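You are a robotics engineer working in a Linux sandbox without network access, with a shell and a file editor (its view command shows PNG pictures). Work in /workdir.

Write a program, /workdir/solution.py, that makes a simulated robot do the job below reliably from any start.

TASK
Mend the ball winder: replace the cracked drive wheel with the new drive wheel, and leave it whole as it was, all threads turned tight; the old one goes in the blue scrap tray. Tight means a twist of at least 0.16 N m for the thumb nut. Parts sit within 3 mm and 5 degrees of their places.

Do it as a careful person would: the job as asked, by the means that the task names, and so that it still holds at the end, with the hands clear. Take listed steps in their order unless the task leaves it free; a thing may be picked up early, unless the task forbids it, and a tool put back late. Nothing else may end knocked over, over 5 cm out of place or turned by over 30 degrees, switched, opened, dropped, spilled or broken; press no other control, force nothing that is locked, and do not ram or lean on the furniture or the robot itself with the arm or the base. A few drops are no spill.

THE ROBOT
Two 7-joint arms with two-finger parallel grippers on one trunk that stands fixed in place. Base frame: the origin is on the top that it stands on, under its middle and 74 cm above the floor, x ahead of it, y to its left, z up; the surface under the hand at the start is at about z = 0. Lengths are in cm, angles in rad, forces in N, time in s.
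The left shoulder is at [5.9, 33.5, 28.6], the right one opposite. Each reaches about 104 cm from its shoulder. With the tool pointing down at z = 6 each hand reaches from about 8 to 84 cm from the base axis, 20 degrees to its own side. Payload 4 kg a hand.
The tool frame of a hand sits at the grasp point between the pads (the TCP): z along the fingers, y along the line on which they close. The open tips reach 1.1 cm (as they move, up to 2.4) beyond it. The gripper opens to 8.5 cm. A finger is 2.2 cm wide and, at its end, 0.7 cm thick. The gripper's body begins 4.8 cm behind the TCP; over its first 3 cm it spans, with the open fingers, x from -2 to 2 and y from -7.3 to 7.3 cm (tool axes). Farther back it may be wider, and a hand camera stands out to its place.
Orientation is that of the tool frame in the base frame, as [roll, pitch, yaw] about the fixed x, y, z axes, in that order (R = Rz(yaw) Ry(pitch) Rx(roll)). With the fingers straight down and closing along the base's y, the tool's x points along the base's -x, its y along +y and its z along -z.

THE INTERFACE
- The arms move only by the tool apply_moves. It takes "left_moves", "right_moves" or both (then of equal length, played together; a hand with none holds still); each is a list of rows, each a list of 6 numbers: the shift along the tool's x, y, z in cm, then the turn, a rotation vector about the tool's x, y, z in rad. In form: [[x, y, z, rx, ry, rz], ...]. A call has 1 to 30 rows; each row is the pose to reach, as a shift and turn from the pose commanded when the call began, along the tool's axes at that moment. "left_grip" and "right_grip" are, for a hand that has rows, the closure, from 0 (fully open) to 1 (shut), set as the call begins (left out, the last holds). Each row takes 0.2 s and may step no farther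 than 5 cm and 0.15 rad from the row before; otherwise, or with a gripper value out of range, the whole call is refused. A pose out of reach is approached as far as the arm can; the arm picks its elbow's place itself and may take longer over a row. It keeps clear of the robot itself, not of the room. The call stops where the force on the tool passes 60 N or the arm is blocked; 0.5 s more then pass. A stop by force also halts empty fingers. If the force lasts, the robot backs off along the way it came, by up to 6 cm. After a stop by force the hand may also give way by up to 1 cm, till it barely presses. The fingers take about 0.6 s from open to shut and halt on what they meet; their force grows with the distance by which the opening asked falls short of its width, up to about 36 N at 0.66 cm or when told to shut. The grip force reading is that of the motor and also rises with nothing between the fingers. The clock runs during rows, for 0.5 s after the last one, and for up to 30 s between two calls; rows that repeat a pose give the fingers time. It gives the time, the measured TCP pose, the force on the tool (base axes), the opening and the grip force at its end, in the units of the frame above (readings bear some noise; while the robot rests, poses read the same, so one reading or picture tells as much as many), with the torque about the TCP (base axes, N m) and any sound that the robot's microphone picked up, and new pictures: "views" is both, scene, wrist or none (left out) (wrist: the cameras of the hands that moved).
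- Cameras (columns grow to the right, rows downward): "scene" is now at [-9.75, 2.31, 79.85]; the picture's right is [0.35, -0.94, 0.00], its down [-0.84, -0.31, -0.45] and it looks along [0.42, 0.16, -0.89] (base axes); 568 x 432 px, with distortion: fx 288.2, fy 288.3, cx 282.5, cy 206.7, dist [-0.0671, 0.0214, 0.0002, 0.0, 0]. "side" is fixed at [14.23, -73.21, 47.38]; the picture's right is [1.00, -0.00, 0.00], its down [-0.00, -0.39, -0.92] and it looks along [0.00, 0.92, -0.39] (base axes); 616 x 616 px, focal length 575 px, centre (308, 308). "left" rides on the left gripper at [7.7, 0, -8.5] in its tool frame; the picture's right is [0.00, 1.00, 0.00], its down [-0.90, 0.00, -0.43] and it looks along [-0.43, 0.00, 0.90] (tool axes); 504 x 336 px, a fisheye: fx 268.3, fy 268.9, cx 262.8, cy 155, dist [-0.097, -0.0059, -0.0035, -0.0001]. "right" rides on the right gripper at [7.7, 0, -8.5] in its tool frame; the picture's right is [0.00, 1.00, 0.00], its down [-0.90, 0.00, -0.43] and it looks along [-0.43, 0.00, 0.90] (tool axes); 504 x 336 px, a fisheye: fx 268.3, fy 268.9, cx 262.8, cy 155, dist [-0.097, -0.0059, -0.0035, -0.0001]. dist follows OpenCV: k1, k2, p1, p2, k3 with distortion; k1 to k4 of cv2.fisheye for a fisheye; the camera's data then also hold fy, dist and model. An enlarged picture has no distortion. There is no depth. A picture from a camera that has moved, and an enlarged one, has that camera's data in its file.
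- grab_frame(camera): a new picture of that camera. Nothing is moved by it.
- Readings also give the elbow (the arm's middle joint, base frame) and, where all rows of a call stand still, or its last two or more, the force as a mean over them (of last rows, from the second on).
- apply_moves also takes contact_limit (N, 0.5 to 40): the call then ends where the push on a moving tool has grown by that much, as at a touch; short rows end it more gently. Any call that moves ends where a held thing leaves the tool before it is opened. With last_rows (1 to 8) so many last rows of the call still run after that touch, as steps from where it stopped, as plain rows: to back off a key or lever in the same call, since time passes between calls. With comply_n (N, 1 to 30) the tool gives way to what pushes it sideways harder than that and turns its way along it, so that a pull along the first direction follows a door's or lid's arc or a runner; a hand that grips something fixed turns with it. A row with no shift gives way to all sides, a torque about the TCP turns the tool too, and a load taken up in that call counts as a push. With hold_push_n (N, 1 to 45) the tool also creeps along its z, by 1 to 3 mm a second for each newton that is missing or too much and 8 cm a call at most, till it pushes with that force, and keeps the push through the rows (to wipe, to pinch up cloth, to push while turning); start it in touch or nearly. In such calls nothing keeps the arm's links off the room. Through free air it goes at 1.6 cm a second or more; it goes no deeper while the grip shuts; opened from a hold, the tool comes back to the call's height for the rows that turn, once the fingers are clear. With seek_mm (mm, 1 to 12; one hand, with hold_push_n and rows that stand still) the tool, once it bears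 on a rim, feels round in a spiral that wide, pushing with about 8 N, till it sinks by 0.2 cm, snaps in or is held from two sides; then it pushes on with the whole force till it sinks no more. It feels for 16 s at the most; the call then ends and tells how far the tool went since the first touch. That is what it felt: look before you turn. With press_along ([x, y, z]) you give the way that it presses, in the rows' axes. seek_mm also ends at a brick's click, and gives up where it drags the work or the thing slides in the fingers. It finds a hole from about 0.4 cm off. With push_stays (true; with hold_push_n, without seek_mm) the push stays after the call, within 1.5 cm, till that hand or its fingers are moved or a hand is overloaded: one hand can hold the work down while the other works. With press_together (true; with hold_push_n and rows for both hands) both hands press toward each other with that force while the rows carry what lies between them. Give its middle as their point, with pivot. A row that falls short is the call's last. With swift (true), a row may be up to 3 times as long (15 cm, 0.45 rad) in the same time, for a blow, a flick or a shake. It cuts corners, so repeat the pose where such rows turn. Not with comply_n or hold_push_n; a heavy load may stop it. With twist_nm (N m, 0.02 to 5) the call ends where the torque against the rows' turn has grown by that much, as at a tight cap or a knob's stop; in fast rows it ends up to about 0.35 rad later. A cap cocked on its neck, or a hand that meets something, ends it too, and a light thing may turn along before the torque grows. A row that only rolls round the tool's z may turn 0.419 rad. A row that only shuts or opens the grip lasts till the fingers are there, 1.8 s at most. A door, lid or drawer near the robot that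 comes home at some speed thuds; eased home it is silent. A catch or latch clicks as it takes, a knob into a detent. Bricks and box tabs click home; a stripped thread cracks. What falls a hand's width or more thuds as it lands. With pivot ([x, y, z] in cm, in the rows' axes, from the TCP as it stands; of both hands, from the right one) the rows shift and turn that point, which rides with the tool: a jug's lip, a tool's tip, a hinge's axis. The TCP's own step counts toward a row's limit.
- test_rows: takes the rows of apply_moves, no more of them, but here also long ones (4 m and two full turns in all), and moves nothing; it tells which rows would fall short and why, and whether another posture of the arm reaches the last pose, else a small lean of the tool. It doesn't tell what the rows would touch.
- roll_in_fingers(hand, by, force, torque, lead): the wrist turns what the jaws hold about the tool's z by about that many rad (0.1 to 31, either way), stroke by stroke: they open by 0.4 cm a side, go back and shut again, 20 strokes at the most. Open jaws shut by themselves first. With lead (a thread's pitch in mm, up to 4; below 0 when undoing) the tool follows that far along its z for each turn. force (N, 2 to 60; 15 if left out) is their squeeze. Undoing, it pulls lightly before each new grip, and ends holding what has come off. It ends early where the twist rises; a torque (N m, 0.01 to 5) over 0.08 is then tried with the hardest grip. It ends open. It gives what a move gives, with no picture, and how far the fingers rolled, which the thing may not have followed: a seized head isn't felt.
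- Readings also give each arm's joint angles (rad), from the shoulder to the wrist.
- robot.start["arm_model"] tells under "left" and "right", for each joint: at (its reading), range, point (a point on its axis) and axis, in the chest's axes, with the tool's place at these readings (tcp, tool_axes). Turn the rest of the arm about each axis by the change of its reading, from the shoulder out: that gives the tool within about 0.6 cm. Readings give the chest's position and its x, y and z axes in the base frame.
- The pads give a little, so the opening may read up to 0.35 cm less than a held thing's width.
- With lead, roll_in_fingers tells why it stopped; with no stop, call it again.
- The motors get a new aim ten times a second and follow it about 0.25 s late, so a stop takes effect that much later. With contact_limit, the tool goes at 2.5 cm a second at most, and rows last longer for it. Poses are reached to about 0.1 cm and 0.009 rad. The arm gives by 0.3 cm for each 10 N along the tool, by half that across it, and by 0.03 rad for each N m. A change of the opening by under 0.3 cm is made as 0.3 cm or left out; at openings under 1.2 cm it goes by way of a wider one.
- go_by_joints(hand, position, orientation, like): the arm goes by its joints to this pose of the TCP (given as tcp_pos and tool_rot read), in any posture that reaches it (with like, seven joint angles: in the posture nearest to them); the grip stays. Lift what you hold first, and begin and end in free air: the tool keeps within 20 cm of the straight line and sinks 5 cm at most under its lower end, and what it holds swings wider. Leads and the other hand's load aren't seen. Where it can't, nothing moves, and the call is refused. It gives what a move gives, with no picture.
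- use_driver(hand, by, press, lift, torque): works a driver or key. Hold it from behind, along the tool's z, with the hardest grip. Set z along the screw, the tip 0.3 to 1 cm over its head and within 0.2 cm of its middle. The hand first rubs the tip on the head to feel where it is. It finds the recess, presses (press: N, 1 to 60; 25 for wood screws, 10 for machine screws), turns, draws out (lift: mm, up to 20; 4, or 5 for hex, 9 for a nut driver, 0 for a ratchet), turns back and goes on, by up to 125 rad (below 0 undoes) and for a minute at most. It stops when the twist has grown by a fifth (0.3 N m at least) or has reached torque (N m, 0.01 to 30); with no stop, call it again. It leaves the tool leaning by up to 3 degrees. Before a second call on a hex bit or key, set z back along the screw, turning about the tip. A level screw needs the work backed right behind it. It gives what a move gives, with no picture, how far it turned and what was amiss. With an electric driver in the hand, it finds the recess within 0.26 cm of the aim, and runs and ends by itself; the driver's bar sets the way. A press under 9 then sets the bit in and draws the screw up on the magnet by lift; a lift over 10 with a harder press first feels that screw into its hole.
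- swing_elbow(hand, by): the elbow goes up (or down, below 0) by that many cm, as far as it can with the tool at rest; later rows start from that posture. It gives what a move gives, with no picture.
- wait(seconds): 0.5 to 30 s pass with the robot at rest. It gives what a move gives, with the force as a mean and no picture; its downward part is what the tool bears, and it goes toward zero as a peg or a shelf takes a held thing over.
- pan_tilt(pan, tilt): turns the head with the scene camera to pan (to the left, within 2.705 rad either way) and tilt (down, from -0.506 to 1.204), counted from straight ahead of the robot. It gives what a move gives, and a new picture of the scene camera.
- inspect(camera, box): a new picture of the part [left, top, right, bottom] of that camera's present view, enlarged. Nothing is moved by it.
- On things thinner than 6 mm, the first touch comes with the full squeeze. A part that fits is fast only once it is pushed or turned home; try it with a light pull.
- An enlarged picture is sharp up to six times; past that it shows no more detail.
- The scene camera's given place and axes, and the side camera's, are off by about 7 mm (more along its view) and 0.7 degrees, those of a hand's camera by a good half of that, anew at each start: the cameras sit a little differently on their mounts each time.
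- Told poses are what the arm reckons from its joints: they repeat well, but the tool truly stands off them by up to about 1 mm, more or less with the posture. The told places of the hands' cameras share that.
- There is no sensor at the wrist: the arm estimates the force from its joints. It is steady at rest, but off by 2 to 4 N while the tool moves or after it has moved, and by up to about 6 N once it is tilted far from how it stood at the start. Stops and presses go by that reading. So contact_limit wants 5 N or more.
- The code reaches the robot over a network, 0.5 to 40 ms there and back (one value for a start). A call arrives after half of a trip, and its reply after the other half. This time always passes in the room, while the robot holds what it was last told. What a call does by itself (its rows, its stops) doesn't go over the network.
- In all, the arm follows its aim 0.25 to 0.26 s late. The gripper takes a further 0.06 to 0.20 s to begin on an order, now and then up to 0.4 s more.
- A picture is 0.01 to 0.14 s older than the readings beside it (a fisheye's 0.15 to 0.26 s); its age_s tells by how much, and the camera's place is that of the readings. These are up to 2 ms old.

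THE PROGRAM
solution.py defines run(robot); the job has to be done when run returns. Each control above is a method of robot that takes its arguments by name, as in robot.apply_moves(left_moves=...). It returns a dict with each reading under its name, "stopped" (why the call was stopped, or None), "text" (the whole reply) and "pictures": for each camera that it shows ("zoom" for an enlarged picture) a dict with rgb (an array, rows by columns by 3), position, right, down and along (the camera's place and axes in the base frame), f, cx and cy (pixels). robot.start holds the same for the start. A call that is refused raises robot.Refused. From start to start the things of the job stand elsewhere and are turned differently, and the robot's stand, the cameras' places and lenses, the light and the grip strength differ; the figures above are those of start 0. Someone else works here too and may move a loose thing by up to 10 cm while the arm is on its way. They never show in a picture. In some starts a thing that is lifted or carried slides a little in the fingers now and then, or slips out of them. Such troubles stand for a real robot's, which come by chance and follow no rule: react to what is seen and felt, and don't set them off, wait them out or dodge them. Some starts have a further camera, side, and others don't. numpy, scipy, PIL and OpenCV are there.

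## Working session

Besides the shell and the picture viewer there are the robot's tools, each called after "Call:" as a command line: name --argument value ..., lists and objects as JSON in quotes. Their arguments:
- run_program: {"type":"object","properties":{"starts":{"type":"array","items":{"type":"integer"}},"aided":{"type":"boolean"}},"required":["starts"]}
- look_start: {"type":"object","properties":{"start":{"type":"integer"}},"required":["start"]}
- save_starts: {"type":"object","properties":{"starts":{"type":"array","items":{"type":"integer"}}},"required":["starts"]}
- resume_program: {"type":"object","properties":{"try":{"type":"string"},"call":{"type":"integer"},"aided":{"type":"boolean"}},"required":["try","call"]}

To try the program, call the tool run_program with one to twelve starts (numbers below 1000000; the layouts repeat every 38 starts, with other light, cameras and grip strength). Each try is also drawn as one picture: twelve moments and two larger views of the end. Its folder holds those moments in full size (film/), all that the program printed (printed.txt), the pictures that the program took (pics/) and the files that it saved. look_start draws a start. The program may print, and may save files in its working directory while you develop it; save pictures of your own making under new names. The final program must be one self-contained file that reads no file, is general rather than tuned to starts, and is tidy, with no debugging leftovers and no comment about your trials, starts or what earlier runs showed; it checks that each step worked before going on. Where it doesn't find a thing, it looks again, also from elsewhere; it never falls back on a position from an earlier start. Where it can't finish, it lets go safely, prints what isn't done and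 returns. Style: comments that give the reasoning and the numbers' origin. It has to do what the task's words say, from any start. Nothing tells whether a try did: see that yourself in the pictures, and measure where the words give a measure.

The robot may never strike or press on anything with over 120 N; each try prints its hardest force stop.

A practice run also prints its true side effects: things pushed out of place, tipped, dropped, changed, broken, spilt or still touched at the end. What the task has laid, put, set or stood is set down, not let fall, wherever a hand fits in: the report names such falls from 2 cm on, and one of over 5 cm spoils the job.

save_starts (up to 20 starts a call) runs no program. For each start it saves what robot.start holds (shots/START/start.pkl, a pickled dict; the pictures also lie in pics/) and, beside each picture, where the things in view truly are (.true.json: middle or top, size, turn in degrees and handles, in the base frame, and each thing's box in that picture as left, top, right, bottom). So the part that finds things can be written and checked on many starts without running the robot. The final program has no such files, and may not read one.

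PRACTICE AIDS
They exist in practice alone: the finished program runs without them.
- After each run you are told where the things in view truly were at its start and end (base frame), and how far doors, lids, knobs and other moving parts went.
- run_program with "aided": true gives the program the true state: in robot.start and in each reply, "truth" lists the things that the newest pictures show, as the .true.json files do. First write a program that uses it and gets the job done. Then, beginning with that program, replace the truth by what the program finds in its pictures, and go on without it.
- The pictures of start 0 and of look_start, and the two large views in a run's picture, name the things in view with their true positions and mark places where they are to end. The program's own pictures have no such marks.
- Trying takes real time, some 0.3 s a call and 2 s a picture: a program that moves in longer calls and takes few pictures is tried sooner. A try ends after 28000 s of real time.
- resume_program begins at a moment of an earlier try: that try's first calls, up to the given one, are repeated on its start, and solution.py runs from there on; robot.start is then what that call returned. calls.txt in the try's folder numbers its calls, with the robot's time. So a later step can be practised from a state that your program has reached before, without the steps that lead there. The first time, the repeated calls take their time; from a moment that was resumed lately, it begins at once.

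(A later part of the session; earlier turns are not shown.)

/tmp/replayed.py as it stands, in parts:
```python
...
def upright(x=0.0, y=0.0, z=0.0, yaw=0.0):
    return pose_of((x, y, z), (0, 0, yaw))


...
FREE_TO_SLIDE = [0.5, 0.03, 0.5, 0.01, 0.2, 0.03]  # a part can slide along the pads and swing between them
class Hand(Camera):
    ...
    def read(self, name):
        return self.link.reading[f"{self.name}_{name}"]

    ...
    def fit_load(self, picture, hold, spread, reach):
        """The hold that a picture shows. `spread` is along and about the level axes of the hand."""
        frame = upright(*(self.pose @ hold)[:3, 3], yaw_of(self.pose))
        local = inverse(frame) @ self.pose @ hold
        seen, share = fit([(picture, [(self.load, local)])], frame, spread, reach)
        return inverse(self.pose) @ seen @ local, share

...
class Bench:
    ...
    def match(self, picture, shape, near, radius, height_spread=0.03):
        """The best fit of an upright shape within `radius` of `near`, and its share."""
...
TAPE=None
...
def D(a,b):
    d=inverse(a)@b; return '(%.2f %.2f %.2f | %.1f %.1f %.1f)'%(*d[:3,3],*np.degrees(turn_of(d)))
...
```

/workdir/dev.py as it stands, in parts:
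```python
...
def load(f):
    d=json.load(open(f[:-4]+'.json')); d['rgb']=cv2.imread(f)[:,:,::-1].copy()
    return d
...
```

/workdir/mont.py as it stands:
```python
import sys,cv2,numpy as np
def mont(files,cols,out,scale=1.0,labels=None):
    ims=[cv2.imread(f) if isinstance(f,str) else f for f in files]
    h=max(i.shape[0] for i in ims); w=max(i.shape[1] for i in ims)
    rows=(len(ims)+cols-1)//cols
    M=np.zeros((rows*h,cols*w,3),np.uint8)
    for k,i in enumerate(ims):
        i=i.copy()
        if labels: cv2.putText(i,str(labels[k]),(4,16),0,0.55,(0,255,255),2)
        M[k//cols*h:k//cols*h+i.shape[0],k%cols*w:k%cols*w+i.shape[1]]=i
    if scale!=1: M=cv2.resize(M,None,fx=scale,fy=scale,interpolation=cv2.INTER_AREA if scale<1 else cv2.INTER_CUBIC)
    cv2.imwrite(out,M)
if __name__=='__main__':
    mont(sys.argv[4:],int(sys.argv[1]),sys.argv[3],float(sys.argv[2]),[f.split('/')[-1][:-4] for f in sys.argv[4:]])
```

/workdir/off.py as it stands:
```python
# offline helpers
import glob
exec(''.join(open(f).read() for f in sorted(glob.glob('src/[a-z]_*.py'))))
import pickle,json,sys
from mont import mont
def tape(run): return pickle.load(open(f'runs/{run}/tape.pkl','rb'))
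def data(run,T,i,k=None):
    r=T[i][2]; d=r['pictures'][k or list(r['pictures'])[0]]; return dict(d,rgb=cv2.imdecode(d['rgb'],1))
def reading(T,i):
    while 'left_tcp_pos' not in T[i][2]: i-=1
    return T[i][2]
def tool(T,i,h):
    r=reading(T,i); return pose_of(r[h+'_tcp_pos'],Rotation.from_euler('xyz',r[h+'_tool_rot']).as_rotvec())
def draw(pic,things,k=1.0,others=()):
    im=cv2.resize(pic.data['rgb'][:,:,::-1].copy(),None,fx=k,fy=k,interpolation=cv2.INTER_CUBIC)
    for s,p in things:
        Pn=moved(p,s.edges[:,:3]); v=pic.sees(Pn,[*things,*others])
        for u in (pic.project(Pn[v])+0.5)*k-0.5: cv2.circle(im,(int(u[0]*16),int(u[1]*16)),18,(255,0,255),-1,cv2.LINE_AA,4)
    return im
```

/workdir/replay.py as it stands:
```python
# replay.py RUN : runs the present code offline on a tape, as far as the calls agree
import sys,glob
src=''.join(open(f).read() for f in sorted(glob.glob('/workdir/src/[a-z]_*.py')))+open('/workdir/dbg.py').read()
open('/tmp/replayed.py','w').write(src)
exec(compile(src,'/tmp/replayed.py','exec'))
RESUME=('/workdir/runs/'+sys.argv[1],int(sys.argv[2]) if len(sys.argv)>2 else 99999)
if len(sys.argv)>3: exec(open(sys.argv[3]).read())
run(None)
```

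```bash
cd /workdir; for s in 155 166; do echo "#### $s"; awk '/===== put_on new wheel/,/===== put_on crank/' runs/023_start$s/log.txt | grep -v "fit_load\|note_hold" | cut -c1-190; done
```

```text
#### 155
[239] ===== put_on new wheel
[240] choose new wheel left lean 0.00 0.00 to (27.30 3.96 2.80 | -9.6 tilt 0.0)
[244] match new wheel (21.19 -20.29 -0.00 | -8.7 tilt 0.0) share 0.95 col 1.00 moved 1.75 true (21.20 -20.40 1.4 | 133 0)
[244] hub_turned (21.18 -20.29 -0.00 | -43.8 tilt 0.0)
[245] choose new wheel left lean 0.00 0.00 to (27.30 3.96 2.80 | -99.6 tilt 0.0)
[249] match new wheel (21.15 -20.27 -0.00 | -42.7 tilt 0.0) share 0.96 col 1.00 moved 0.04 true (21.20 -20.40 1.4 | 133 0)
[249] hub_turned (21.15 -20.28 -0.00 | -50.5 tilt 0.0)
[250] choose new wheel left lean 0.00 0.00 to (27.30 3.96 2.80 | -99.6 tilt 0.0)
[254] match new wheel (21.14 -20.27 -0.00 | -50.5 tilt 0.0) share 0.96 col 1.00 moved 0.01 true (21.20 -20.40 1.4 | 133 0)
[254] hub_turned (21.14 -20.27 -0.00 | -44.0 tilt 0.0)
[255] choose new wheel left lean 0.00 0.00 to (27.30 3.96 2.80 | -99.6 tilt 0.0)
[259] match new wheel (21.17 -20.28 -0.00 | -46.3 tilt 0.0) share 0.95 col 1.00 moved 0.03 true (21.20 -20.40 1.4 | 133 0)
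[259] hub_turned (21.17 -20.28 -0.00 | -52.1 tilt 0.0)
[260] choose new wheel left lean 0.00 0.00 to (27.30 3.96 2.80 | -99.6 tilt 0.0)
[264] match new wheel (21.13 -20.28 -0.00 | -52.3 tilt 0.0) share 0.96 col 1.00 moved 0.04 true (21.20 -20.40 1.4 | 133 0)
[264] hub_turned (21.14 -20.28 -0.00 | -44.7 tilt 0.0)
[264] TROUBLE: the new wheel doesn't stay where I see it
[267] choose new wheel left lean 0.00 0.00 to (27.30 3.96 2.80 | -99.6 tilt 0.0)
[271] match new wheel (21.15 -20.28 -0.00 | -44.6 tilt 0.0) share 0.94 col 1.00 moved 0.01 true (21.20 -20.40 1.4 | 133 0)
[271] hub_turned (21.15 -20.29 -0.00 | -39.9 tilt 0.0)
[279] grasp gap 1.82
[286] match ball winder (27.21 3.88 -0.00 | -99.5 tilt 0.0) share 0.82 col 0.78 moved 0.12 true (27.29 3.77 6.9 | -99 0)
[290] slide_on (27.24 3.88 2.81 | -9.7 tilt 0.1) [0.7, 2.6, -0.2]
[294] match ball winder (27.22 3.90 -0.00 | -99.5 tilt 0.0) share 0.83 col 0.78 moved 0.03 true (27.29 3.77 6.9 | -99 0)
[294] hub_turned (27.23 3.91 2.80 | -11.3 tilt 0.0)
[294] seated new wheel (0.00 0.00 2.80 | 89.8 tilt 0.0) true (27.30 3.90 4.2 | 171 0)
[294] ===== put_on crank
#### 166
[170] ===== put_on new wheel
[175] choose new wheel right lean 0.00 0.00 to (15.73 6.53 2.80 | -7.4 tilt 0.0)
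[179] match new wheel (23.27 22.74 0.00 | -1.4 tilt 0.0) share 0.92 col 1.00 moved 0.06 true (23.20 22.80 1.4 | 141 0)
[179] hub_turned (23.27 22.74 -0.00 | -36.4 tilt 0.0)
[180] choose new wheel right lean 0.00 0.00 to (15.73 6.53 2.80 | -7.4 tilt 0.0)
[184] match new wheel (23.31 22.72 -0.00 | -40.0 tilt 0.0) share 0.94 col 0.99 moved 0.04 true (23.20 22.80 1.4 | 141 0)
[184] hub_turned (23.30 22.72 -0.00 | -42.1 tilt 0.0)
[192] TROUBLE: the fingers have missed the new wheel
[195] choose new wheel right lean 0.00 0.00 to (15.73 6.53 2.80 | -7.4 tilt 0.0)
[199] match new wheel (20.78 24.44 -0.00 | -43.2 tilt 0.0) share 0.12 col 0.40 moved 3.05 true (17.60 25.60 1.4 | 141 0)
[199] match new wheel (19.15 25.51 -0.00 | -43.4 tilt 0.0) share 0.14 col 0.59 moved 1.95 true (17.60 25.60 1.4 | 141 0)
[207] fallen new wheel r16 2.22/0.48 (17.60 25.53 0.02 | 152.9 tilt 0.0) 2.20/0.47 (17.59 25.53 -0.00 | -96.4 tilt 0.0) true (17.60 25.60 1.4 | 141 0)
[215] fallen new wheel r3 2.56/0.93 (17.59 25.54 -0.05 | -0.3 tilt 0.0) 2.56/0.93 (17.59 25.54 -0.05 | 154.9 tilt 0.0) true (17.60 25.60 1.4 | 141 0)
[216] choose new wheel right lean 0.22 0.22 to (15.73 6.53 2.80 | 82.6 tilt 0.0)
[220] match new wheel (17.65 25.52 0.00 | -1.1 tilt 0.0) share 0.87 col 1.00 moved 0.06 true (17.60 25.60 1.4 | 141 0)
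[220] hub_turned (17.66 25.51 -0.00 | -41.2 tilt 0.0)
[221] choose new wheel right lean 0.11 0.11 to (15.73 6.53 2.80 | 82.6 tilt 0.0)
[225] match new wheel (17.64 25.49 -0.00 | -40.7 tilt 0.0) share 0.93 col 1.00 moved 0.03 true (17.60 25.60 1.4 | 141 0)
[225] hub_turned (17.66 25.49 -0.00 | -40.5 tilt 0.0)
[229] grasp gap 1.79
[236] match ball winder (15.77 6.47 0.00 | 82.7 tilt 0.0) share 0.93 col 0.59 moved 0.08 true (15.71 6.56 6.9 | 83 0)
[240]    apply_moves stopped: stopped in row 15 (right hand): the force on the tool changed by as much as was asked; the commanded pose now lies on the row's line, as far along as 
[243]    apply_moves stopped: stopped in row 5 (right hand): it sank and bears again, or is held from two sides; the commanded pose is now the measured one
[243] TROUBLE: the new wheel doesn't slide down the axle
[251]    apply_moves stopped: stopped in row 14 (right hand): the force on the tool changed by as much as was asked; the commanded pose now lies on the row's line, as far along as 
[251] lower (24.98 19.00 0.41 | 78.1 tilt 1.5) [-0.4, -1.0, 1.1]
[264] fallen new wheel r16 2.20/0.48 (24.95 18.88 -0.02 | -133.9 tilt 0.0) 2.20/0.47 (24.95 18.89 -0.02 | -102.6 tilt 0.0) true (24.90 19.00 1.4 | -102 0)
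[272] fallen new wheel r3 2.56/0.94 (24.98 18.87 -0.04 | -136.5 tilt 0.0) 2.56/0.94 (24.98 18.87 -0.04 | -3.6 tilt 0.0) true (24.90 19.00 1.4 | -102 0)
[273] choose new wheel right lean 0.00 0.00 to (15.77 6.47 2.80 | -97.2 tilt 0.0)
[277] match new wheel (24.98 18.90 -0.00 | -135.1 tilt 0.0) share 0.94 col 1.00 moved 0.03 true (24.90 19.00 1.4 | -102 0)
[277] hub_turned (24.99 18.91 -0.00 | -103.5 tilt 0.0)
[278] choose new wheel right lean 0.00 0.00 to (15.77 6.47 2.80 | -97.2 tilt 0.0)
[282] match new wheel (24.99 18.91 -0.00 | -103.8 tilt 0.0) share 0.93 col 1.00 moved 0.00 true (24.90 19.00 1.4 | -102 0)
[282] hub_turned (25.00 18.91 -0.00 | -99.6 tilt 0.0)
[290] grasp gap 1.79
[294]    apply_moves stopped: stopped in row 8 (right hand): the held thing left the tool; the commanded pose is now the measured one
[294] TROUBLE: the new wheel has slipped out of the fingers
[304] fallen new wheel r16 2.14/0.42 (27.89 13.68 -0.03 | 171.9 tilt 0.0) 2.14/0.41 (27.89 13.68 -0.01 | 63.9 tilt 0.0) true (27.80 13.80 1.4 | -98 0)
[312] fallen new wheel r3 2.54/0.93 (27.88 13.70 -0.07 | -9.3 tilt 0.0) 2.54/0.93 (27.88 13.70 -0.07 | 173.1 tilt 0.0) true (27.80 13.80 1.4 | -98 0)
[313] choose new wheel right lean 0.00 0.00 to (15.77 6.47 2.80 | -97.2 tilt 0.0)
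[317] match new wheel (27.86 13.67 0.00 | -10.1 tilt 0.0) share 0.95 col 1.00 moved 0.03 true (27.80 13.80 1.4 | -98 0)
[317] hub_turned (27.85 13.68 -0.00 | -9.0 tilt 0.0)
[324] grasp gap 1.79
[331] match ball winder (15.68 6.33 0.00 | 83.0 tilt 0.0) share 0.94 col 0.48 moved 0.17 true (15.61 6.46 6.9 | 83 0)
[335]    apply_moves stopped: stopped in row 25 (right hand): the force on the tool changed by as much as was asked; the commanded pose now lies on the row's line, as far along as 
[335] slide_on (15.72 6.30 2.81 | -96.9 tilt 0.0) [1.5, 0.9, 0.9]
[339] match ball winder (15.69 6.33 0.00 | 82.5 tilt 0.0) share 0.68 col 0.65 moved 0.02 true (15.61 6.46 6.9 | 83 0)
[339] hub_turned (15.71 6.33 2.80 | -96.1 tilt 0.0)
[339] seated new wheel (0.00 0.00 2.80 | -179.8 tilt 0.0) true (15.70 6.30 4.2 | 173 0)
[339] ===== put_on crank
```

```bash
cd /workdir; for s in 154 158; do echo "#### $s"; grep "choose\|=====\|TROUBLE\|stopped\|moved [1-9]\|fallen" runs/023_start$s/log.txt | cut -c1-170; done
```

```text
#### 154
[0] ===== survey ball winder
[24] ===== take_off thumb nut
[25] choose thumb nut left lean 0.00 0.00 to (10.00 -11.50 0.00 | -180.0 tilt 0.0)
[29] match ball winder (18.15 -21.78 0.00 | -169.8 tilt 0.0) share 0.71 col 0.69 moved 2.00 true (18.19 -21.81 6.9 | -170 0)
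[30] choose thumb nut left lean 0.00 0.00 to (10.00 -11.50 0.00 | 15.0 tilt 0.0)
[91]    apply_moves stopped: stopped in row 9 (left hand): the force on the tool changed by as much as was asked; the commanded pose now lies on the row's line, as far al
[95] ===== take_off collar
[96] choose collar left lean 0.00 0.00 to (23.00 -8.50 0.00 | 30.0 tilt 0.0)
[122] ===== take_off crank
[123] choose crank left lean 0.00 0.00 to (7.50 -14.00 0.00 | 165.0 tilt 0.0)
[145] ===== scrap cracked wheel
[146] choose cracked wheel left lean 0.11 0.11 to (18.34 5.94 0.40 | -45.3 tilt 0.0)
[165] match scrap tray (20.27 5.12 0.00 | 89.9 tilt 0.0) share 0.97 col 0.72 moved 2.09 true (20.20 5.00 0.4 | -90 )
[173] ===== put_on new wheel
[174] choose new wheel left lean 0.33 0.33 to (18.18 -21.78 2.80 | 10.2 tilt 0.0)
[178] match new wheel (22.66 -35.85 0.00 | 1.7 tilt 0.0) share 1.00 col 0.98 moved 2.23 true (22.70 -35.80 1.4 | 71 0)
[179] choose new wheel left lean 0.11 0.11 to (18.18 -21.78 2.80 | 10.2 tilt 0.0)
[206] ===== put_on crank
[207] choose crank left lean 0.00 0.00 to (18.17 -21.79 4.20 | -170.0 tilt 0.0)
[219] fallen crank r16 2.00/0.60 (-0.67 -9.75 -0.07 | 164.0 tilt 1.5) 1.17/0.48 (16.85 -15.53 3.90 | 17.9 tilt 93.9) true (-0.65 -9.83 2.4 | 164 0)
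[227] fallen crank r4 2.20/0.82 (-0.64 -9.79 0.00 | 163.8 tilt 0.0) 2.20/0.82 (-0.64 -9.79 0.00 | 163.8 tilt 0.0) true (-0.65 -9.83 2.4 | 164 0)
[227] choose crank NONE
[229] choose crank NONE
[232] choose crank left lean 0.30 0.30 to (7.11 -11.44 0.00 | -106.2 tilt 0.0)
[259] fallen crank r16 1.93/0.60 (7.03 -11.47 -0.01 | -106.4 tilt 0.0) 1.04/0.18 (14.86 -0.94 2.12 | 73.2 tilt 20.4) true (7.03 -11.45 2.4 | -106 0)
[267] fallen crank r4 2.08/0.83 (7.02 -11.45 -0.10 | -106.3 tilt 0.0) 2.08/0.83 (7.02 -11.45 -0.10 | -106.3 tilt 0.0) true (7.03 -11.45 2.4 | -106 0)
[268] choose crank left lean 0.00 0.00 to (18.17 -21.79 4.20 | -170.0 tilt 0.0)
[295] ===== put_on collar
[296] choose collar left lean 0.00 0.00 to (18.20 -21.80 5.60 | -79.4 tilt 0.0)
[318]    apply_moves stopped: stopped in row 11 (left hand): the force on the tool changed by as much as was asked; the commanded pose now lies on the row's line, as far 
[319]    apply_moves stopped: stopped in row 5 (left hand): it sank and bears again, or is held from two sides; the commanded pose is now the measured one
[323] ===== put_on thumb nut
[324] choose thumb nut left lean 0.15 0.15 to (18.16 -21.73 7.30 | -169.8 tilt 0.0)
[349] ===== turn_back crank
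[349] ===== tighten thumb nut
[350] choose thumb nut left lean 0.00 0.00 to (18.13 -21.75 7.14 | -169.9 tilt 0.0)
[403]    apply_moves stopped: stopped in row 22 (left hand): the torque grew by the amount asked; the commanded pose is now the measured one
[412] ===== check cracked wheel
[414] match cracked wheel (18.62 6.07 0.40 | -42.9 tilt 0.0) share 0.96 col 1.00 moved 1.90 true (20.30 5.10 1.8 | -45 0)
#### 158
[0] ===== survey ball winder
[24] ===== take_off thumb nut
[25] choose thumb nut left lean 0.00 0.00 to (27.00 -11.50 0.00 | 0.0 tilt 0.0)
[88] ===== take_off collar
[89] choose collar left lean 0.00 0.00 to (23.00 -22.00 0.00 | 0.0 tilt 0.0)
[115] ===== take_off crank
[116] choose crank left lean 0.00 0.00 to (27.50 -3.00 0.00 | 0.0 tilt 0.0)
[142] ===== scrap cracked wheel
[143] choose cracked wheel left lean 0.11 0.11 to (25.89 15.66 0.40 | -44.9 tilt 0.0)
[166]    apply_moves stopped: stopped in row 13 (left hand): the force on the tool changed by as much as was asked; the commanded pose now lies on the row's line, as far 
[170] ===== put_on new wheel
[174] choose new wheel right lean 0.22 0.22 to (12.83 -11.63 2.80 | -2.0 tilt 0.0)
[178] match new wheel (26.68 -46.39 0.00 | 1.6 tilt 0.0) share 0.92 col 1.00 moved 1.02 true (26.70 -46.40 1.4 | 140 0)
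[179] choose new wheel right lean 0.22 0.22 to (12.83 -11.63 2.80 | -2.0 tilt 0.0)
[202]    apply_moves stopped: stopped in row 10 (right hand): the force on the tool changed by as much as was asked; the commanded pose now lies on the row's line, as far
[203]    apply_moves stopped: stopped in row 5 (right hand): it sank and bears again, or is held from two sides; the commanded pose is now the measured one
[207] ===== put_on crank
[211] choose crank left lean 0.00 0.00 to (12.68 -11.56 4.20 | -92.2 tilt 0.0)
[215] match crank (28.85 -5.85 0.00 | -92.0 tilt 0.0) share 0.18 col 0.46 moved 3.10 true (28.11 -8.88 2.4 | -53 0)
[215] match crank (29.03 -8.34 0.00 | -63.3 tilt 0.0) share 0.26 col 0.66 moved 2.50 true (28.11 -8.88 2.4 | -53 0)
[223] fallen crank r16 2.06/0.72 (28.24 -8.95 -0.06 | -53.1 tilt 0.0) 1.19/0.40 (19.41 -8.17 1.38 | 100.8 tilt 58.9) true (28.11 -8.88 2.4 | -53 0)
[231] fallen crank r4 2.15/0.79 (28.24 -8.98 0.02 | -52.7 tilt 0.0) 2.15/0.78 (28.24 -8.98 0.02 | -52.7 tilt 0.0) true (28.11 -8.88 2.4 | -53 0)
[232] choose crank left lean 0.11 0.11 to (12.68 -11.56 4.20 | -92.2 tilt 0.0)
[238]    apply_moves stopped: stopped in row 11 (left hand): the force on the tool changed by as much as was asked; the commanded pose now lies on the row's line, as far 
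[238] TROUBLE: the fingers have touched something over the crank
[241] choose crank left lean 0.11 0.11 to (12.68 -11.56 4.20 | -92.2 tilt 0.0)
[268] ===== put_on collar
[269] choose collar left lean 0.00 0.00 to (12.68 -11.59 5.60 | -77.4 tilt 0.0)
[293] ===== put_on thumb nut
[294] choose thumb nut left lean 0.00 0.00 to (12.69 -11.62 7.30 | -47.2 tilt 0.0)
[320] ===== turn_back crank
[320] ===== tighten thumb nut
[321] choose thumb nut left lean 0.00 0.00 to (12.73 -11.62 7.24 | -92.2 tilt 0.0)
[333]    apply_moves stopped: stopped in row 7 (left hand): the torque grew by the amount asked; the commanded pose is now the measured one
[350]    apply_moves stopped: stopped in row 9 (left hand): the torque grew by the amount asked; the commanded pose is now the measured one
[389]    apply_moves stopped: stopped in row 11 (left hand): the torque grew by the amount asked; the commanded pose is now the measured one
[398]    apply_moves stopped: stopped in row 5 (left hand): the torque grew by the amount asked; the commanded pose is now the measured one
[422]    apply_moves stopped: stopped in row 4 (left hand): the torque grew by the amount asked; the commanded pose is now the measured one
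[431] ===== check cracked wheel
[442] match cracked wheel (25.93 15.91 0.40 | -39.4 tilt 0.0) share 0.24 col 1.00 moved 1.11 true (25.30 15.00 1.8 | -45 0)
```

```bash
cd /workdir; cat > /tmp/c.py <<'E'
exec(open('off.py').read())
run=sys.argv[1]; T=tape(run)
for i in range(int(sys.argv[2]),int(sys.argv[3])+1):
    n,k,r,_=T[i]; h='left' if 'left_moves' in k else 'right' if 'right_moves' in k else sys.argv[4] if len(sys.argv)>4 else 'left'
    print(i,n,{a:(len(b),np.round(b[-1],2).tolist()) if 'moves' in a else b for a,b in k.items()},*[r.get(f'{h}_{x}') for x in ('tcp_pos','tool_rot','force','finger_gap')],r.get('time'),(r.get('stopped') or '')[:60])
E
python /tmp/c.py 023_start158 232 240; python /tmp/c.py 023_start166 228 252 right; sed -n '/^\[229\]/,/^\[251\]/p' runs/023_start166/log.txt | cut -c1-150
```

```text
232 test_rows {'left_moves': (16, [-8.16, 15.01, 3.83, -0.03, 0.11, 0.56])} None None None None None 
233 test_rows {'left_moves': (2, [-2.65, 0.36, 1.88, 0.0, 0.11, -0.13])} None None None None None 
234 apply_moves {'left_moves': (2, [-2.65, 0.36, 1.88, 0.0, 0.11, -0.13]), 'left_grip': 0.388235294117647} [28.2, -8.85, 8.8] [3.135, -0.11, -0.918] [1.8, 0.4, 1.0] 5.24 299.2 
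235 wait {'seconds': 0.5} [28.2, -8.85, 8.81] [3.135, -0.11, -0.918] [1.8, 0.5, 1.1] 5.24 300.2 
236 inspect {'camera': 'left', 'box': [142, 17, 377, 252]} None None None None None 
237 apply_moves {'left_moves': (1, [-0.17, 0.04, 0.91, 0.01, -0.0, 0.0])} [28.11, -8.83, 7.9] [-3.135, -0.114, -0.929] [2.2, -1.1, 2.4] 5.24 301.2 
238 apply_moves {'left_moves': (11, [-0.59, 0.03, 5.18, -0.0, -0.0, 0.0]), 'contact_limit': 7.0} [28.05, -8.8, 3.25] [-3.136, -0.113, -0.929] [0.5, -1.2, -0.2] 5.24 304.1 stopped in row 11 (left hand): the force on the tool changed
239 apply_moves {'left_moves': (1, [0.0, 0.0, 0.0, 0.0, 0.0, 0.0]), 'left_grip': 0.3835294117647059} [28.04, -8.8, 3.26] [-3.136, -0.113, -0.929] [0.4, -1.3, -0.1] 5.24 304.8 
240 apply_moves {'left_moves': (13, [1.44, -0.07, -12.66, -0.0, -0.0, 0.0])} [28.13, -8.84, 16.04] [-3.136, -0.113, -0.929] [1.1, -0.8, -0.8] 5.24 308.0 
228 apply_moves {'right_moves': (1, [0.01, -0.02, -0.02, -0.0, -0.01, -0.0])} [17.79, 25.35, 4.12] [3.141, 0.112, -0.709] [0.3, 1.3, 0.4] 3.85 302.2 
229 apply_moves {'right_moves': (1, [0.0, 0.0, 0.0, 0.0, 0.0, 0.0]), 'right_grip': 1.0} [17.78, 25.35, 4.1] [3.141, 0.112, -0.709] [0.1, 1.4, 0.2] 1.79 303.1 
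230 inspect {'camera': 'right', 'box': [145, 70, 374, 299]} None None None None None 
231 apply_moves {'right_moves': (4, [-0.17, 0.0, -1.49, 0.0, 0.0, -0.0]), 'contact_limit': 15} [17.79, 25.41, 5.7] [3.141, 0.112, -0.709] [1.4, -1.6, -1.0] 1.79 304.5 
232 test_rows {'right_moves': (19, [9.56, 15.5, -9.92, -0.24, 0.0, -2.14])} None None None None None 
233 apply_moves {'right_moves': (19, [9.56, 15.5, -9.92, -0.24, 0.0, -2.14])} [15.83, 6.67, 14.43] [3.142, 0.112, 1.442] [1.6, -0.9, -2.5] 1.79 309.0 
234 wait {'seconds': 0.5} [15.81, 6.71, 14.48] [3.142, 0.113, 1.44] [1.1, -0.3, -0.7] 1.79 310.0 
235 inspect {'camera': 'right', 'box': [145, 71, 374, 300]} None None None None None 
236 inspect {'camera': 'right', 'box': [113, 0, 406, 292]} None None None None None 
237 apply_moves {'right_moves': (1, [-0.07, -0.01, 1.58, -0.0, 0.04, -0.01])} [15.69, 6.44, 12.91] [-3.14, 0.071, 1.45] [2.0, 0.1, -0.5] 1.79 311.0 
238 apply_moves {'right_moves': (1, [0.04, 0.07, -0.01, -0.0, -0.0, 0.0])} [15.82, 6.53, 12.91] [-3.138, 0.072, 1.44] [1.1, 1.5, -0.2] 1.79 311.8 
239 apply_moves {'right_moves': (1, [-0.07, -0.04, -0.0, -0.0, 0.0, -0.01])} [15.78, 6.43, 12.88] [3.136, 0.073, 1.449] [1.6, -0.1, -0.8] 1.79 312.5 
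240 apply_moves {'right_moves': (24, [0.43, -0.03, 5.93, -0.0, -0.0, -0.0]), 'contact_limit': 7.0} [15.78, 6.55, 9.66] [3.136, 0.073, 1.449] [0.9, -0.6, -2.2] 1.79 316.0 stopped in row 15 (right hand): the force on the tool change
241 apply_moves {'right_moves': (5, [0, 0, 0, 0, 0, 0]), 'hold_push_n': 8, 'seek_mm': 3, 'press_along': [0.07293518110673775, -0.005577729504090696, 0.9973210858547544]} [15.72, 6.69, 7.46] [3.134, 0.098, 1.431] [1.3, -2.9, 9.7] 1.79 335.6 
242 apply_moves {'right_moves': (5, [0, 0, 0, 0, 0, 0]), 'hold_push_n': 8, 'seek_mm': 3, 'press_along': [0.09784320997617714, -0.007556150237537286, 0.9951731562171205]} [15.75, 6.48, 7.47] [3.14, 0.084, 1.36] [1.0, 0.0, 4.1] 1.79 352.3 
243 apply_moves {'right_moves': (5, [0, 0, 0, 0, 0, 0]), 'hold_push_n': 8, 'seek_mm': 3, 'press_along': [0.08390125084514082, -0.0015870373401216248, 0.9964728101755219]} [15.71, 6.57, 7.48] [3.14, 0.098, 1.372] [0.3, 0.6, 3.1] 1.79 358.2 stopped in row 5 (right hand): it sank and bears again, or i
244 apply_moves {'right_moves': (15, [-0.7, 0.01, -7.11, 0.0, 0.0, 0.0]), 'contact_limit': 15} [15.68, 6.57, 14.6] [-3.142, 0.098, 1.37] [2.6, -0.2, -1.4] 1.79 361.7 
245 test_rows {'right_moves': (9, [14.79, 6.65, 5.84, 0.0, 0.0, 0.0])} None None None None None 
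246 apply_moves {'right_moves': (9, [14.79, 6.65, 5.84, 0.0, 0.0, 0.0])} [25.04, 19.16, 7.36] [3.14, 0.098, 1.372] [0.4, -2.9, -1.1] 1.79 364.2 
247 wait {'seconds': 0.5} [25.0, 19.13, 7.38] [3.14, 0.098, 1.372] [0.2, -2.3, 0.0] 1.79 365.2 
248 apply_moves {'right_moves': (1, [0.03, 0.02, 0.53, 0.0, -0.0, 0.0])} [25.01, 19.14, 6.82] [3.14, 0.098, 1.372] [2.4, 1.6, -0.4] 1.79 366.0 
249 apply_moves {'right_moves': (1, [-0.04, 0.01, -0.02, 0.0, -0.0, 0.0])} [25.02, 19.14, 6.85] [3.14, 0.098, 1.372] [2.5, 1.5, -0.7] 1.79 366.7 
250 apply_moves {'right_moves': (1, [-0.03, 0.0, 0.01, 0.0, -0.0, 0.0])} [25.02, 19.04, 6.82] [3.14, 0.098, 1.363] [1.6, 1.3, 0.0] 1.79 367.4 
251 apply_moves {'right_moves': (14, [0.26, -0.0, 2.61, -0.0, -0.0, -0.0]), 'contact_limit': 7.0} [25.0, 19.1, 4.64] [-3.142, 0.098, 1.363] [-0.4, -1.0, 1.1] 1.79 371.0 stopped in row 14 (right hand): the force on the tool change
252 apply_moves {'right_moves': (1, [0.0, 0.0, 0.0, 0.0, 0.0, 0.0]), 'right_grip': 0.5541176470588236} [25.0, 19.1, 4.64] [-3.142, 0.098, 1.363] [-0.2, -0.8, 1.0] 3.85 372.0 
[229] grasp gap 1.79
[230] fit_load new wheel (-0.03 0.00 -0.00 | -0.0 -0.0 0.0) 0.85
[230] fit_load new wheel (-0.06 0.00 -0.09 | -0.1 0.4 -0.0) 0.93
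[230] note_hold new wheel (-0.06 0.00 -0.09 | -0.1 0.4 -0.0)
[235] fit_load new wheel (0.06 -0.00 -0.10 | 0.1 2.3 -0.0) 0.62
[235] fit_load new wheel (0.05 -0.00 -0.12 | 0.0 2.3 -0.0) 0.64
[236] match ball winder (15.77 6.47 0.00 | 82.7 tilt 0.0) share 0.93 col 0.59 moved 0.08 true (15.71 6.56 6.9 | 83 0)
[240]    apply_moves stopped: stopped in row 15 (right hand): the force on the tool changed by as much as was asked; the commanded pose now lies on th
[243]    apply_moves stopped: stopped in row 5 (right hand): it sank and bears again, or is held from two sides; the commanded pose is now the measure
[243] TROUBLE: the new wheel doesn't slide down the axle
[251]    apply_moves stopped: stopped in row 14 (right hand): the force on the tool changed by as much as was asked; the commanded pose now lies on th
```

```bash
cd /workdir; python - <<'E'
import glob,re
for f in sorted(glob.glob('runs/0[12]*/log.txt')):
    L=open(f).read().split('\n'); first=None
    for i,l in enumerate(L):
        m=re.match(r'\[(\d+)\] fit_load (.*) \((.*)\) (\S+)',l)
        if not m: continue
        if i+1<len(L) and 'note_hold' in L[i+1]: first=float(m[4])
        elif 'fit_load' in L[i-1] and first:
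            a=re.match(r'\[(\d+)\] fit_load (.*) \((.*)\) (\S+)',L[i-1]); best=max((a,m),key=lambda x:float(x[4]))
            v=[float(x) for x in best[3].replace('|','').split()]
            if float(best[4])<0.75 or max(map(abs,v[:3]))>0.12 or max(map(abs,v[3:]))>1.7:
                print(f[5:-8],m[1],m[2],'first',first,'now',best[4],best[3],'|',[x[:70] for x in L[i+1:i+8] if 'lower' in x or 'slide_on' in x or 'TROUBLE' in x][:1])
E
```

```text
022_start117 552 cracked wheel first 0.91 now 0.96 0.07 0.00 -0.27 | 0.1 -1.7 0.0 | ['[557] lower (25.23 40.20 0.41 | -90.2 tilt 0.1) [1.4, -1.4, 3.4]']
022_start117 588 new wheel first 0.94 now 0.84 0.01 0.07 -0.48 | 2.4 0.1 -0.1 | ['[593] slide_on (27.30 3.86 2.93 | -9.1 tilt 0.4) [-0.6, -0.6, -0.4]']
022_start120 374 collar first 0.26 now 0.41 0.06 -0.01 0.12 | -1.8 -6.6 0.0 | ['[374] TROUBLE: the collar sits askew in the fingers']
022_start130 268 cracked wheel first 0.9 now 0.73 -0.14 0.00 -0.55 | -0.1 2.7 0.0 | ['[277] lower (25.41 50.07 0.49 | -135.3 tilt 0.1) [-0.5, -1.8, 1.4]']
023_start152 139 crank first 0.73 now 0.84 -0.02 -0.01 -0.02 | -0.0 1.9 -0.2 | ['[143] lower (16.42 -2.54 0.03 | 14.7 tilt 0.3) [-0.5, -0.1, 1.7]']
023_start153 229 crank first 0.88 now 0.81 -0.01 -0.00 -0.05 | -0.0 2.5 0.3 | ['[234] slide_on (15.11 -1.98 4.18 | -138.1 tilt 0.1) [0.0, 1.2, 3.6]']
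023_start157 80 thumb nut first 0.99 now 0.99 0.01 0.00 -0.31 | 0.0 -0.1 -0.0 | ['[84] lower (0.48 14.97 0.08 | -179.9 tilt 0.3) [1.1, -1.0, 5.9]']
023_start159 132 crank first 0.74 now 0.94 -0.03 -0.00 -0.05 | 0.1 3.4 -0.0 | ['[136] lower (36.02 3.98 0.02 | -30.1 tilt 0.2) [2.0, 3.2, 0.8]']
023_start166 235 new wheel first 0.93 now 0.64 0.05 -0.00 -0.12 | 0.0 2.3 -0.0 | ["[243] TROUBLE: the new wheel doesn't slide down the axle"]
023_start171 320 crank first 0.86 now 0.91 -0.05 -0.00 -0.08 | -0.0 4.2 -0.3 | ['[324] lower (36.06 -15.54 0.00 | -119.9 tilt 0.0) [0.0, 0.8, 2.7]']
```

```bash
cd /workdir; cat > /tmp/x3.py <<'E'
_c=Hand.check_hold
def c(s):
    v=s.view_of_load; pic=v(); s.view_of_load=lambda: pic
    out=[]
    f=Hand.fit_load.__closure__ and None
    for drop in (0,0.3,0.6):
        for reach in (0.2,0.8):
            h,sh=s.fit_load(pic,s.first_seen@upright(z=-drop),FREE_TO_SLIDE,reach)
            out.append((sh,drop,reach,h))
    a=max(out[:2],key=lambda x:x[0]); b=max(out,key=lambda x:x[0])
    print('CH',sys.argv[1],TAPE.n,s.load.name,'%.2f'%a[0],D(s.first_seen,a[3]),'-> %.2f'%b[0],b[1:3],D(s.first_seen,b[3]))
    try: _c(s)
    finally: del s.view_of_load
Hand.check_hold=c
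E
ls runs | grep '^023_' | xargs -P2 -I{} sh -c 'python replay.py {} 99999 /tmp/x3.py | grep "^CH" > /tmp/ch_{}.txt'; cat /tmp/ch_*.txt | awk '{print}' | cut -c13- | python -c "
import sys,re
n=0
for l in sys.stdin:
    n+=1
    a,b=re.findall(r'\((\S+ \S+ \S+) \| (\S+ \S+ \S+)\)',l)
    va=[float(x) for x in a[0].split()]; vb=[float(x) for x in b[0].split()]
    if max(abs(x-y) for x,y in zip(va,vb))>0.04: print(l,end='')
print(n)"
```

```text
166 235 new wheel 0.64 (0.05 -0.00 -0.12 | 0.0 2.3 -0.0) -> 0.86 (0.6, 0.8) (0.08 -0.00 -0.58 | 0.1 -2.0 0.0)
95
```

```bash
cd /workdir; for s in 152 153 154 155 157 158 159 160 161 166; do echo "## $s"; sed -n '/===== check/,$p' runs/023_start$s/log.txt | cut -c1-150; done; sed -n '/===== tighten/,/===== check/p' runs/023_start158/log.txt | cut -c1-150
```

```text
## 152
[487] ===== check cracked wheel
[489] match cracked wheel (21.54 35.17 0.40 | -73.3 tilt 0.0) share 0.88 col 0.94 moved 1.32 true (20.20 35.10 1.8 | -74 0)
## 153
[355] ===== check cracked wheel
[357] match cracked wheel (20.48 24.74 0.40 | 77.0 tilt 0.0) share 0.93 col 1.00 moved 0.28 true (20.40 25.00 1.8 | 75 0)
## 154
[412] ===== check cracked wheel
[414] match cracked wheel (18.62 6.07 0.40 | -42.9 tilt 0.0) share 0.96 col 1.00 moved 1.90 true (20.30 5.10 1.8 | -45 0)
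## 155
[444] ===== check cracked wheel
[446] match cracked wheel (27.49 41.98 0.40 | 12.8 tilt 0.0) share 0.18 col 1.00 moved 2.88 true (25.50 40.00 1.8 | 15 0)
[446] match cracked wheel (27.50 41.97 0.40 | 18.5 tilt 0.0) share 0.58 col 1.00 moved 0.00 true (25.50 40.00 1.8 | 15 0)
## 157
[354] ===== check cracked wheel
[356] match cracked wheel (3.91 -19.22 0.40 | 122.3 tilt 0.0) share 0.39 col 0.99 moved 1.22 true (4.90 -20.00 1.8 | 121 0)
[356] match cracked wheel (3.92 -19.19 0.40 | 119.3 tilt 0.0) share 0.34 col 0.99 moved 0.04 true (4.90 -20.00 1.8 | 121 0)
[358] match cracked wheel (2.49 -19.77 0.40 | 122.1 tilt 0.0) share 0.00 col 0.35 moved 2.50 true (4.90 -20.00 1.8 | 121 0)
[358] match cracked wheel (1.99 -20.27 0.40 | 122.1 tilt 0.0) share 0.00 col 0.37 moved 0.71 true (4.90 -20.00 1.8 | 121 0)
[360] match cracked wheel (4.99 -19.77 0.40 | 122.1 tilt 0.0) share 0.00 col 0.30 moved 0.00 true (4.90 -20.00 1.8 | 121 0)
[360] match cracked wheel (4.99 -19.77 0.40 | 122.1 tilt 0.0) share 0.00 col 0.30 moved 0.00 true (4.90 -20.00 1.8 | 121 0)
[366] match cracked wheel (3.50 -20.05 0.40 | 122.5 tilt 0.0) share 0.84 col 0.96 moved 1.52 true (4.90 -20.00 1.8 | 121 0)
## 158
[431] ===== check cracked wheel
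[433] match cracked wheel (25.73 15.33 0.40 | -45.4 tilt 0.0) share 0.09 col 0.05 moved 0.51 true (25.30 15.00 1.8 | -45 0)
[433] match cracked wheel (25.78 15.33 0.40 | -45.3 tilt 0.0) share 0.09 col 0.06 moved 0.05 true (25.30 15.00 1.8 | -45 0)
[436] match cracked wheel (25.40 14.93 0.40 | -45.3 tilt 0.0) share 0.00 col 0.30 moved 0.00 true (25.30 15.00 1.8 | -45 0)
[436] match cracked wheel (25.40 14.93 0.40 | -45.3 tilt 0.0) share 0.00 col 0.30 moved 0.00 true (25.30 15.00 1.8 | -45 0)
[442] match cracked wheel (25.93 15.91 0.40 | -39.4 tilt 0.0) share 0.24 col 1.00 moved 1.11 true (25.30 15.00 1.8 | -45 0)
[442] match cracked wheel (25.57 15.73 0.40 | -37.8 tilt 0.0) share 0.91 col 1.00 moved 0.41 true (25.30 15.00 1.8 | -45 0)
## 159
[394] ===== check cracked wheel
[396] match cracked wheel (19.80 4.50 0.40 | -73.7 tilt 0.0) share 0.94 col 0.95 moved 0.70 true (20.40 4.90 1.8 | -74 0)
## 160
[352] ===== check cracked wheel
[354] match cracked wheel (25.00 29.24 0.40 | -12.8 tilt 0.0) share 0.92 col 1.00 moved 0.86 true (25.60 29.90 1.8 | -15 0)
## 161
[366] ===== check cracked wheel
[368] match cracked wheel (25.30 40.24 0.40 | 14.8 tilt 0.0) share 0.91 col 0.97 moved 0.27 true (25.40 40.00 1.8 | 15 0)
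## 166
[489] ===== check cracked wheel
[491] match cracked wheel (4.78 -20.42 0.40 | -115.2 tilt 0.0) share 0.89 col 0.89 moved 0.46 true (4.70 -20.00 1.8 | -119 0)
[320] ===== tighten thumb nut
[321] choose thumb nut left lean 0.00 0.00 to (12.73 -11.62 7.24 | -92.2 tilt 0.0)
[325] match ball winder (12.73 -11.63 0.00 | -92.3 tilt 0.0) share 0.67 col 0.74 moved 0.01 true (12.70 -11.60 6.9 | -92 0)
[325] seated crank (0.00 0.00 4.20 | -0.3 tilt 0.0) true (12.64 -11.55 6.6 | -93 0)
[325] seated thumb nut (0.00 0.00 7.25 | -0.0 tilt 0.0) true (12.60 -11.60 8.0 | -36 0)
[329] grasp gap 3.0
[333]    apply_moves stopped: stopped in row 7 (left hand): the torque grew by the amount asked; the commanded pose is now the measured one
[333] stroke False 2.76 [-0.8, -1.9, -0.2] [0.16, 0.08, 0.13] [12.7, -11.72, 9.73]
[338] twist_borne 0.00
[342] stroke True 2.76 [0.1, 1.8, -0.6] [0.06, 0.14, 0.15] [12.8, -11.66, 9.57]
[346] stroke True 2.95 [0.0, 2.1, -0.7] [-0.02, 0.0, 0.21] [12.79, -11.66, 9.5]
[350]    apply_moves stopped: stopped in row 9 (left hand): the torque grew by the amount asked; the commanded pose is now the measured one
[350] stroke False 2.76 [0.9, -0.4, 1.2] [0.02, 0.36, 0.13] [12.8, -11.53, 9.5]
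[355] twist_borne 0.00
[359] stroke True 2.76 [-4.7, -0.4, 0.8] [-0.3, 0.27, 0.08] [12.64, -11.55, 9.4]
[363] stroke True 2.95 [-2.1, -1.0, 1.5] [0.01, 0.58, 0.16] [12.76, -11.6, 9.31]
[367] stroke True 2.76 [-1.7, -5.3, 1.4] [0.19, 0.13, 0.12] [12.75, -11.57, 9.21]
[371] stroke True 2.95 [2.0, -4.9, -0.2] [-0.04, 0.47, 0.11] [12.8, -11.62, 9.12]
[376] twist_borne 0.07
[380] stroke True 2.76 [1.0, -1.8, 1.3] [0.03, 0.5, 0.11] [12.67, -11.53, 9.03]
[385] twist_borne 0.01
[389]    apply_moves stopped: stopped in row 11 (left hand): the torque grew by the amount asked; the commanded pose is now the measured one
[389] stroke False 2.93 [1.0, -1.1, 1.5] [0.01, 0.07, 0.09] [12.85, -11.6, 9.06]
[394] twist_borne 0.04
[398]    apply_moves stopped: stopped in row 5 (left hand): the torque grew by the amount asked; the commanded pose is now the measured one
[398] stroke False 2.95 [0.1, 0.3, 1.5] [-0.05, 0.03, -0.16] [12.83, -11.6, 9.04]
[403] twist_borne 0.22
[408] twist_borne 0.20
[413] twist_borne 0.14
[418] twist_borne 0.06
[422]    apply_moves stopped: stopped in row 4 (left hand): the torque grew by the amount asked; the commanded pose is now the measured one
[422] stroke False 2.8 [-0.1, -0.5, -0.6] [0.08, 0.21, 0.02] [12.84, -11.6, 8.98]
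[427] twist_borne 0.85
[431] match ball winder (12.86 -11.63 0.00 | -91.6 tilt 0.0) share 0.62 col 0.82 moved 0.13 true (12.80 -11.60 6.9 | -92 0)
[431] seated crank (0.00 0.00 4.20 | -0.5 tilt 0.0) true (12.79 -11.55 6.6 | -92 0)
[431] seated thumb nut (0.00 0.00 6.49 | 0.0 tilt 0.0) true (12.80 -11.60 7.2 | -36 0)
[431] ===== check cracked wheel
```

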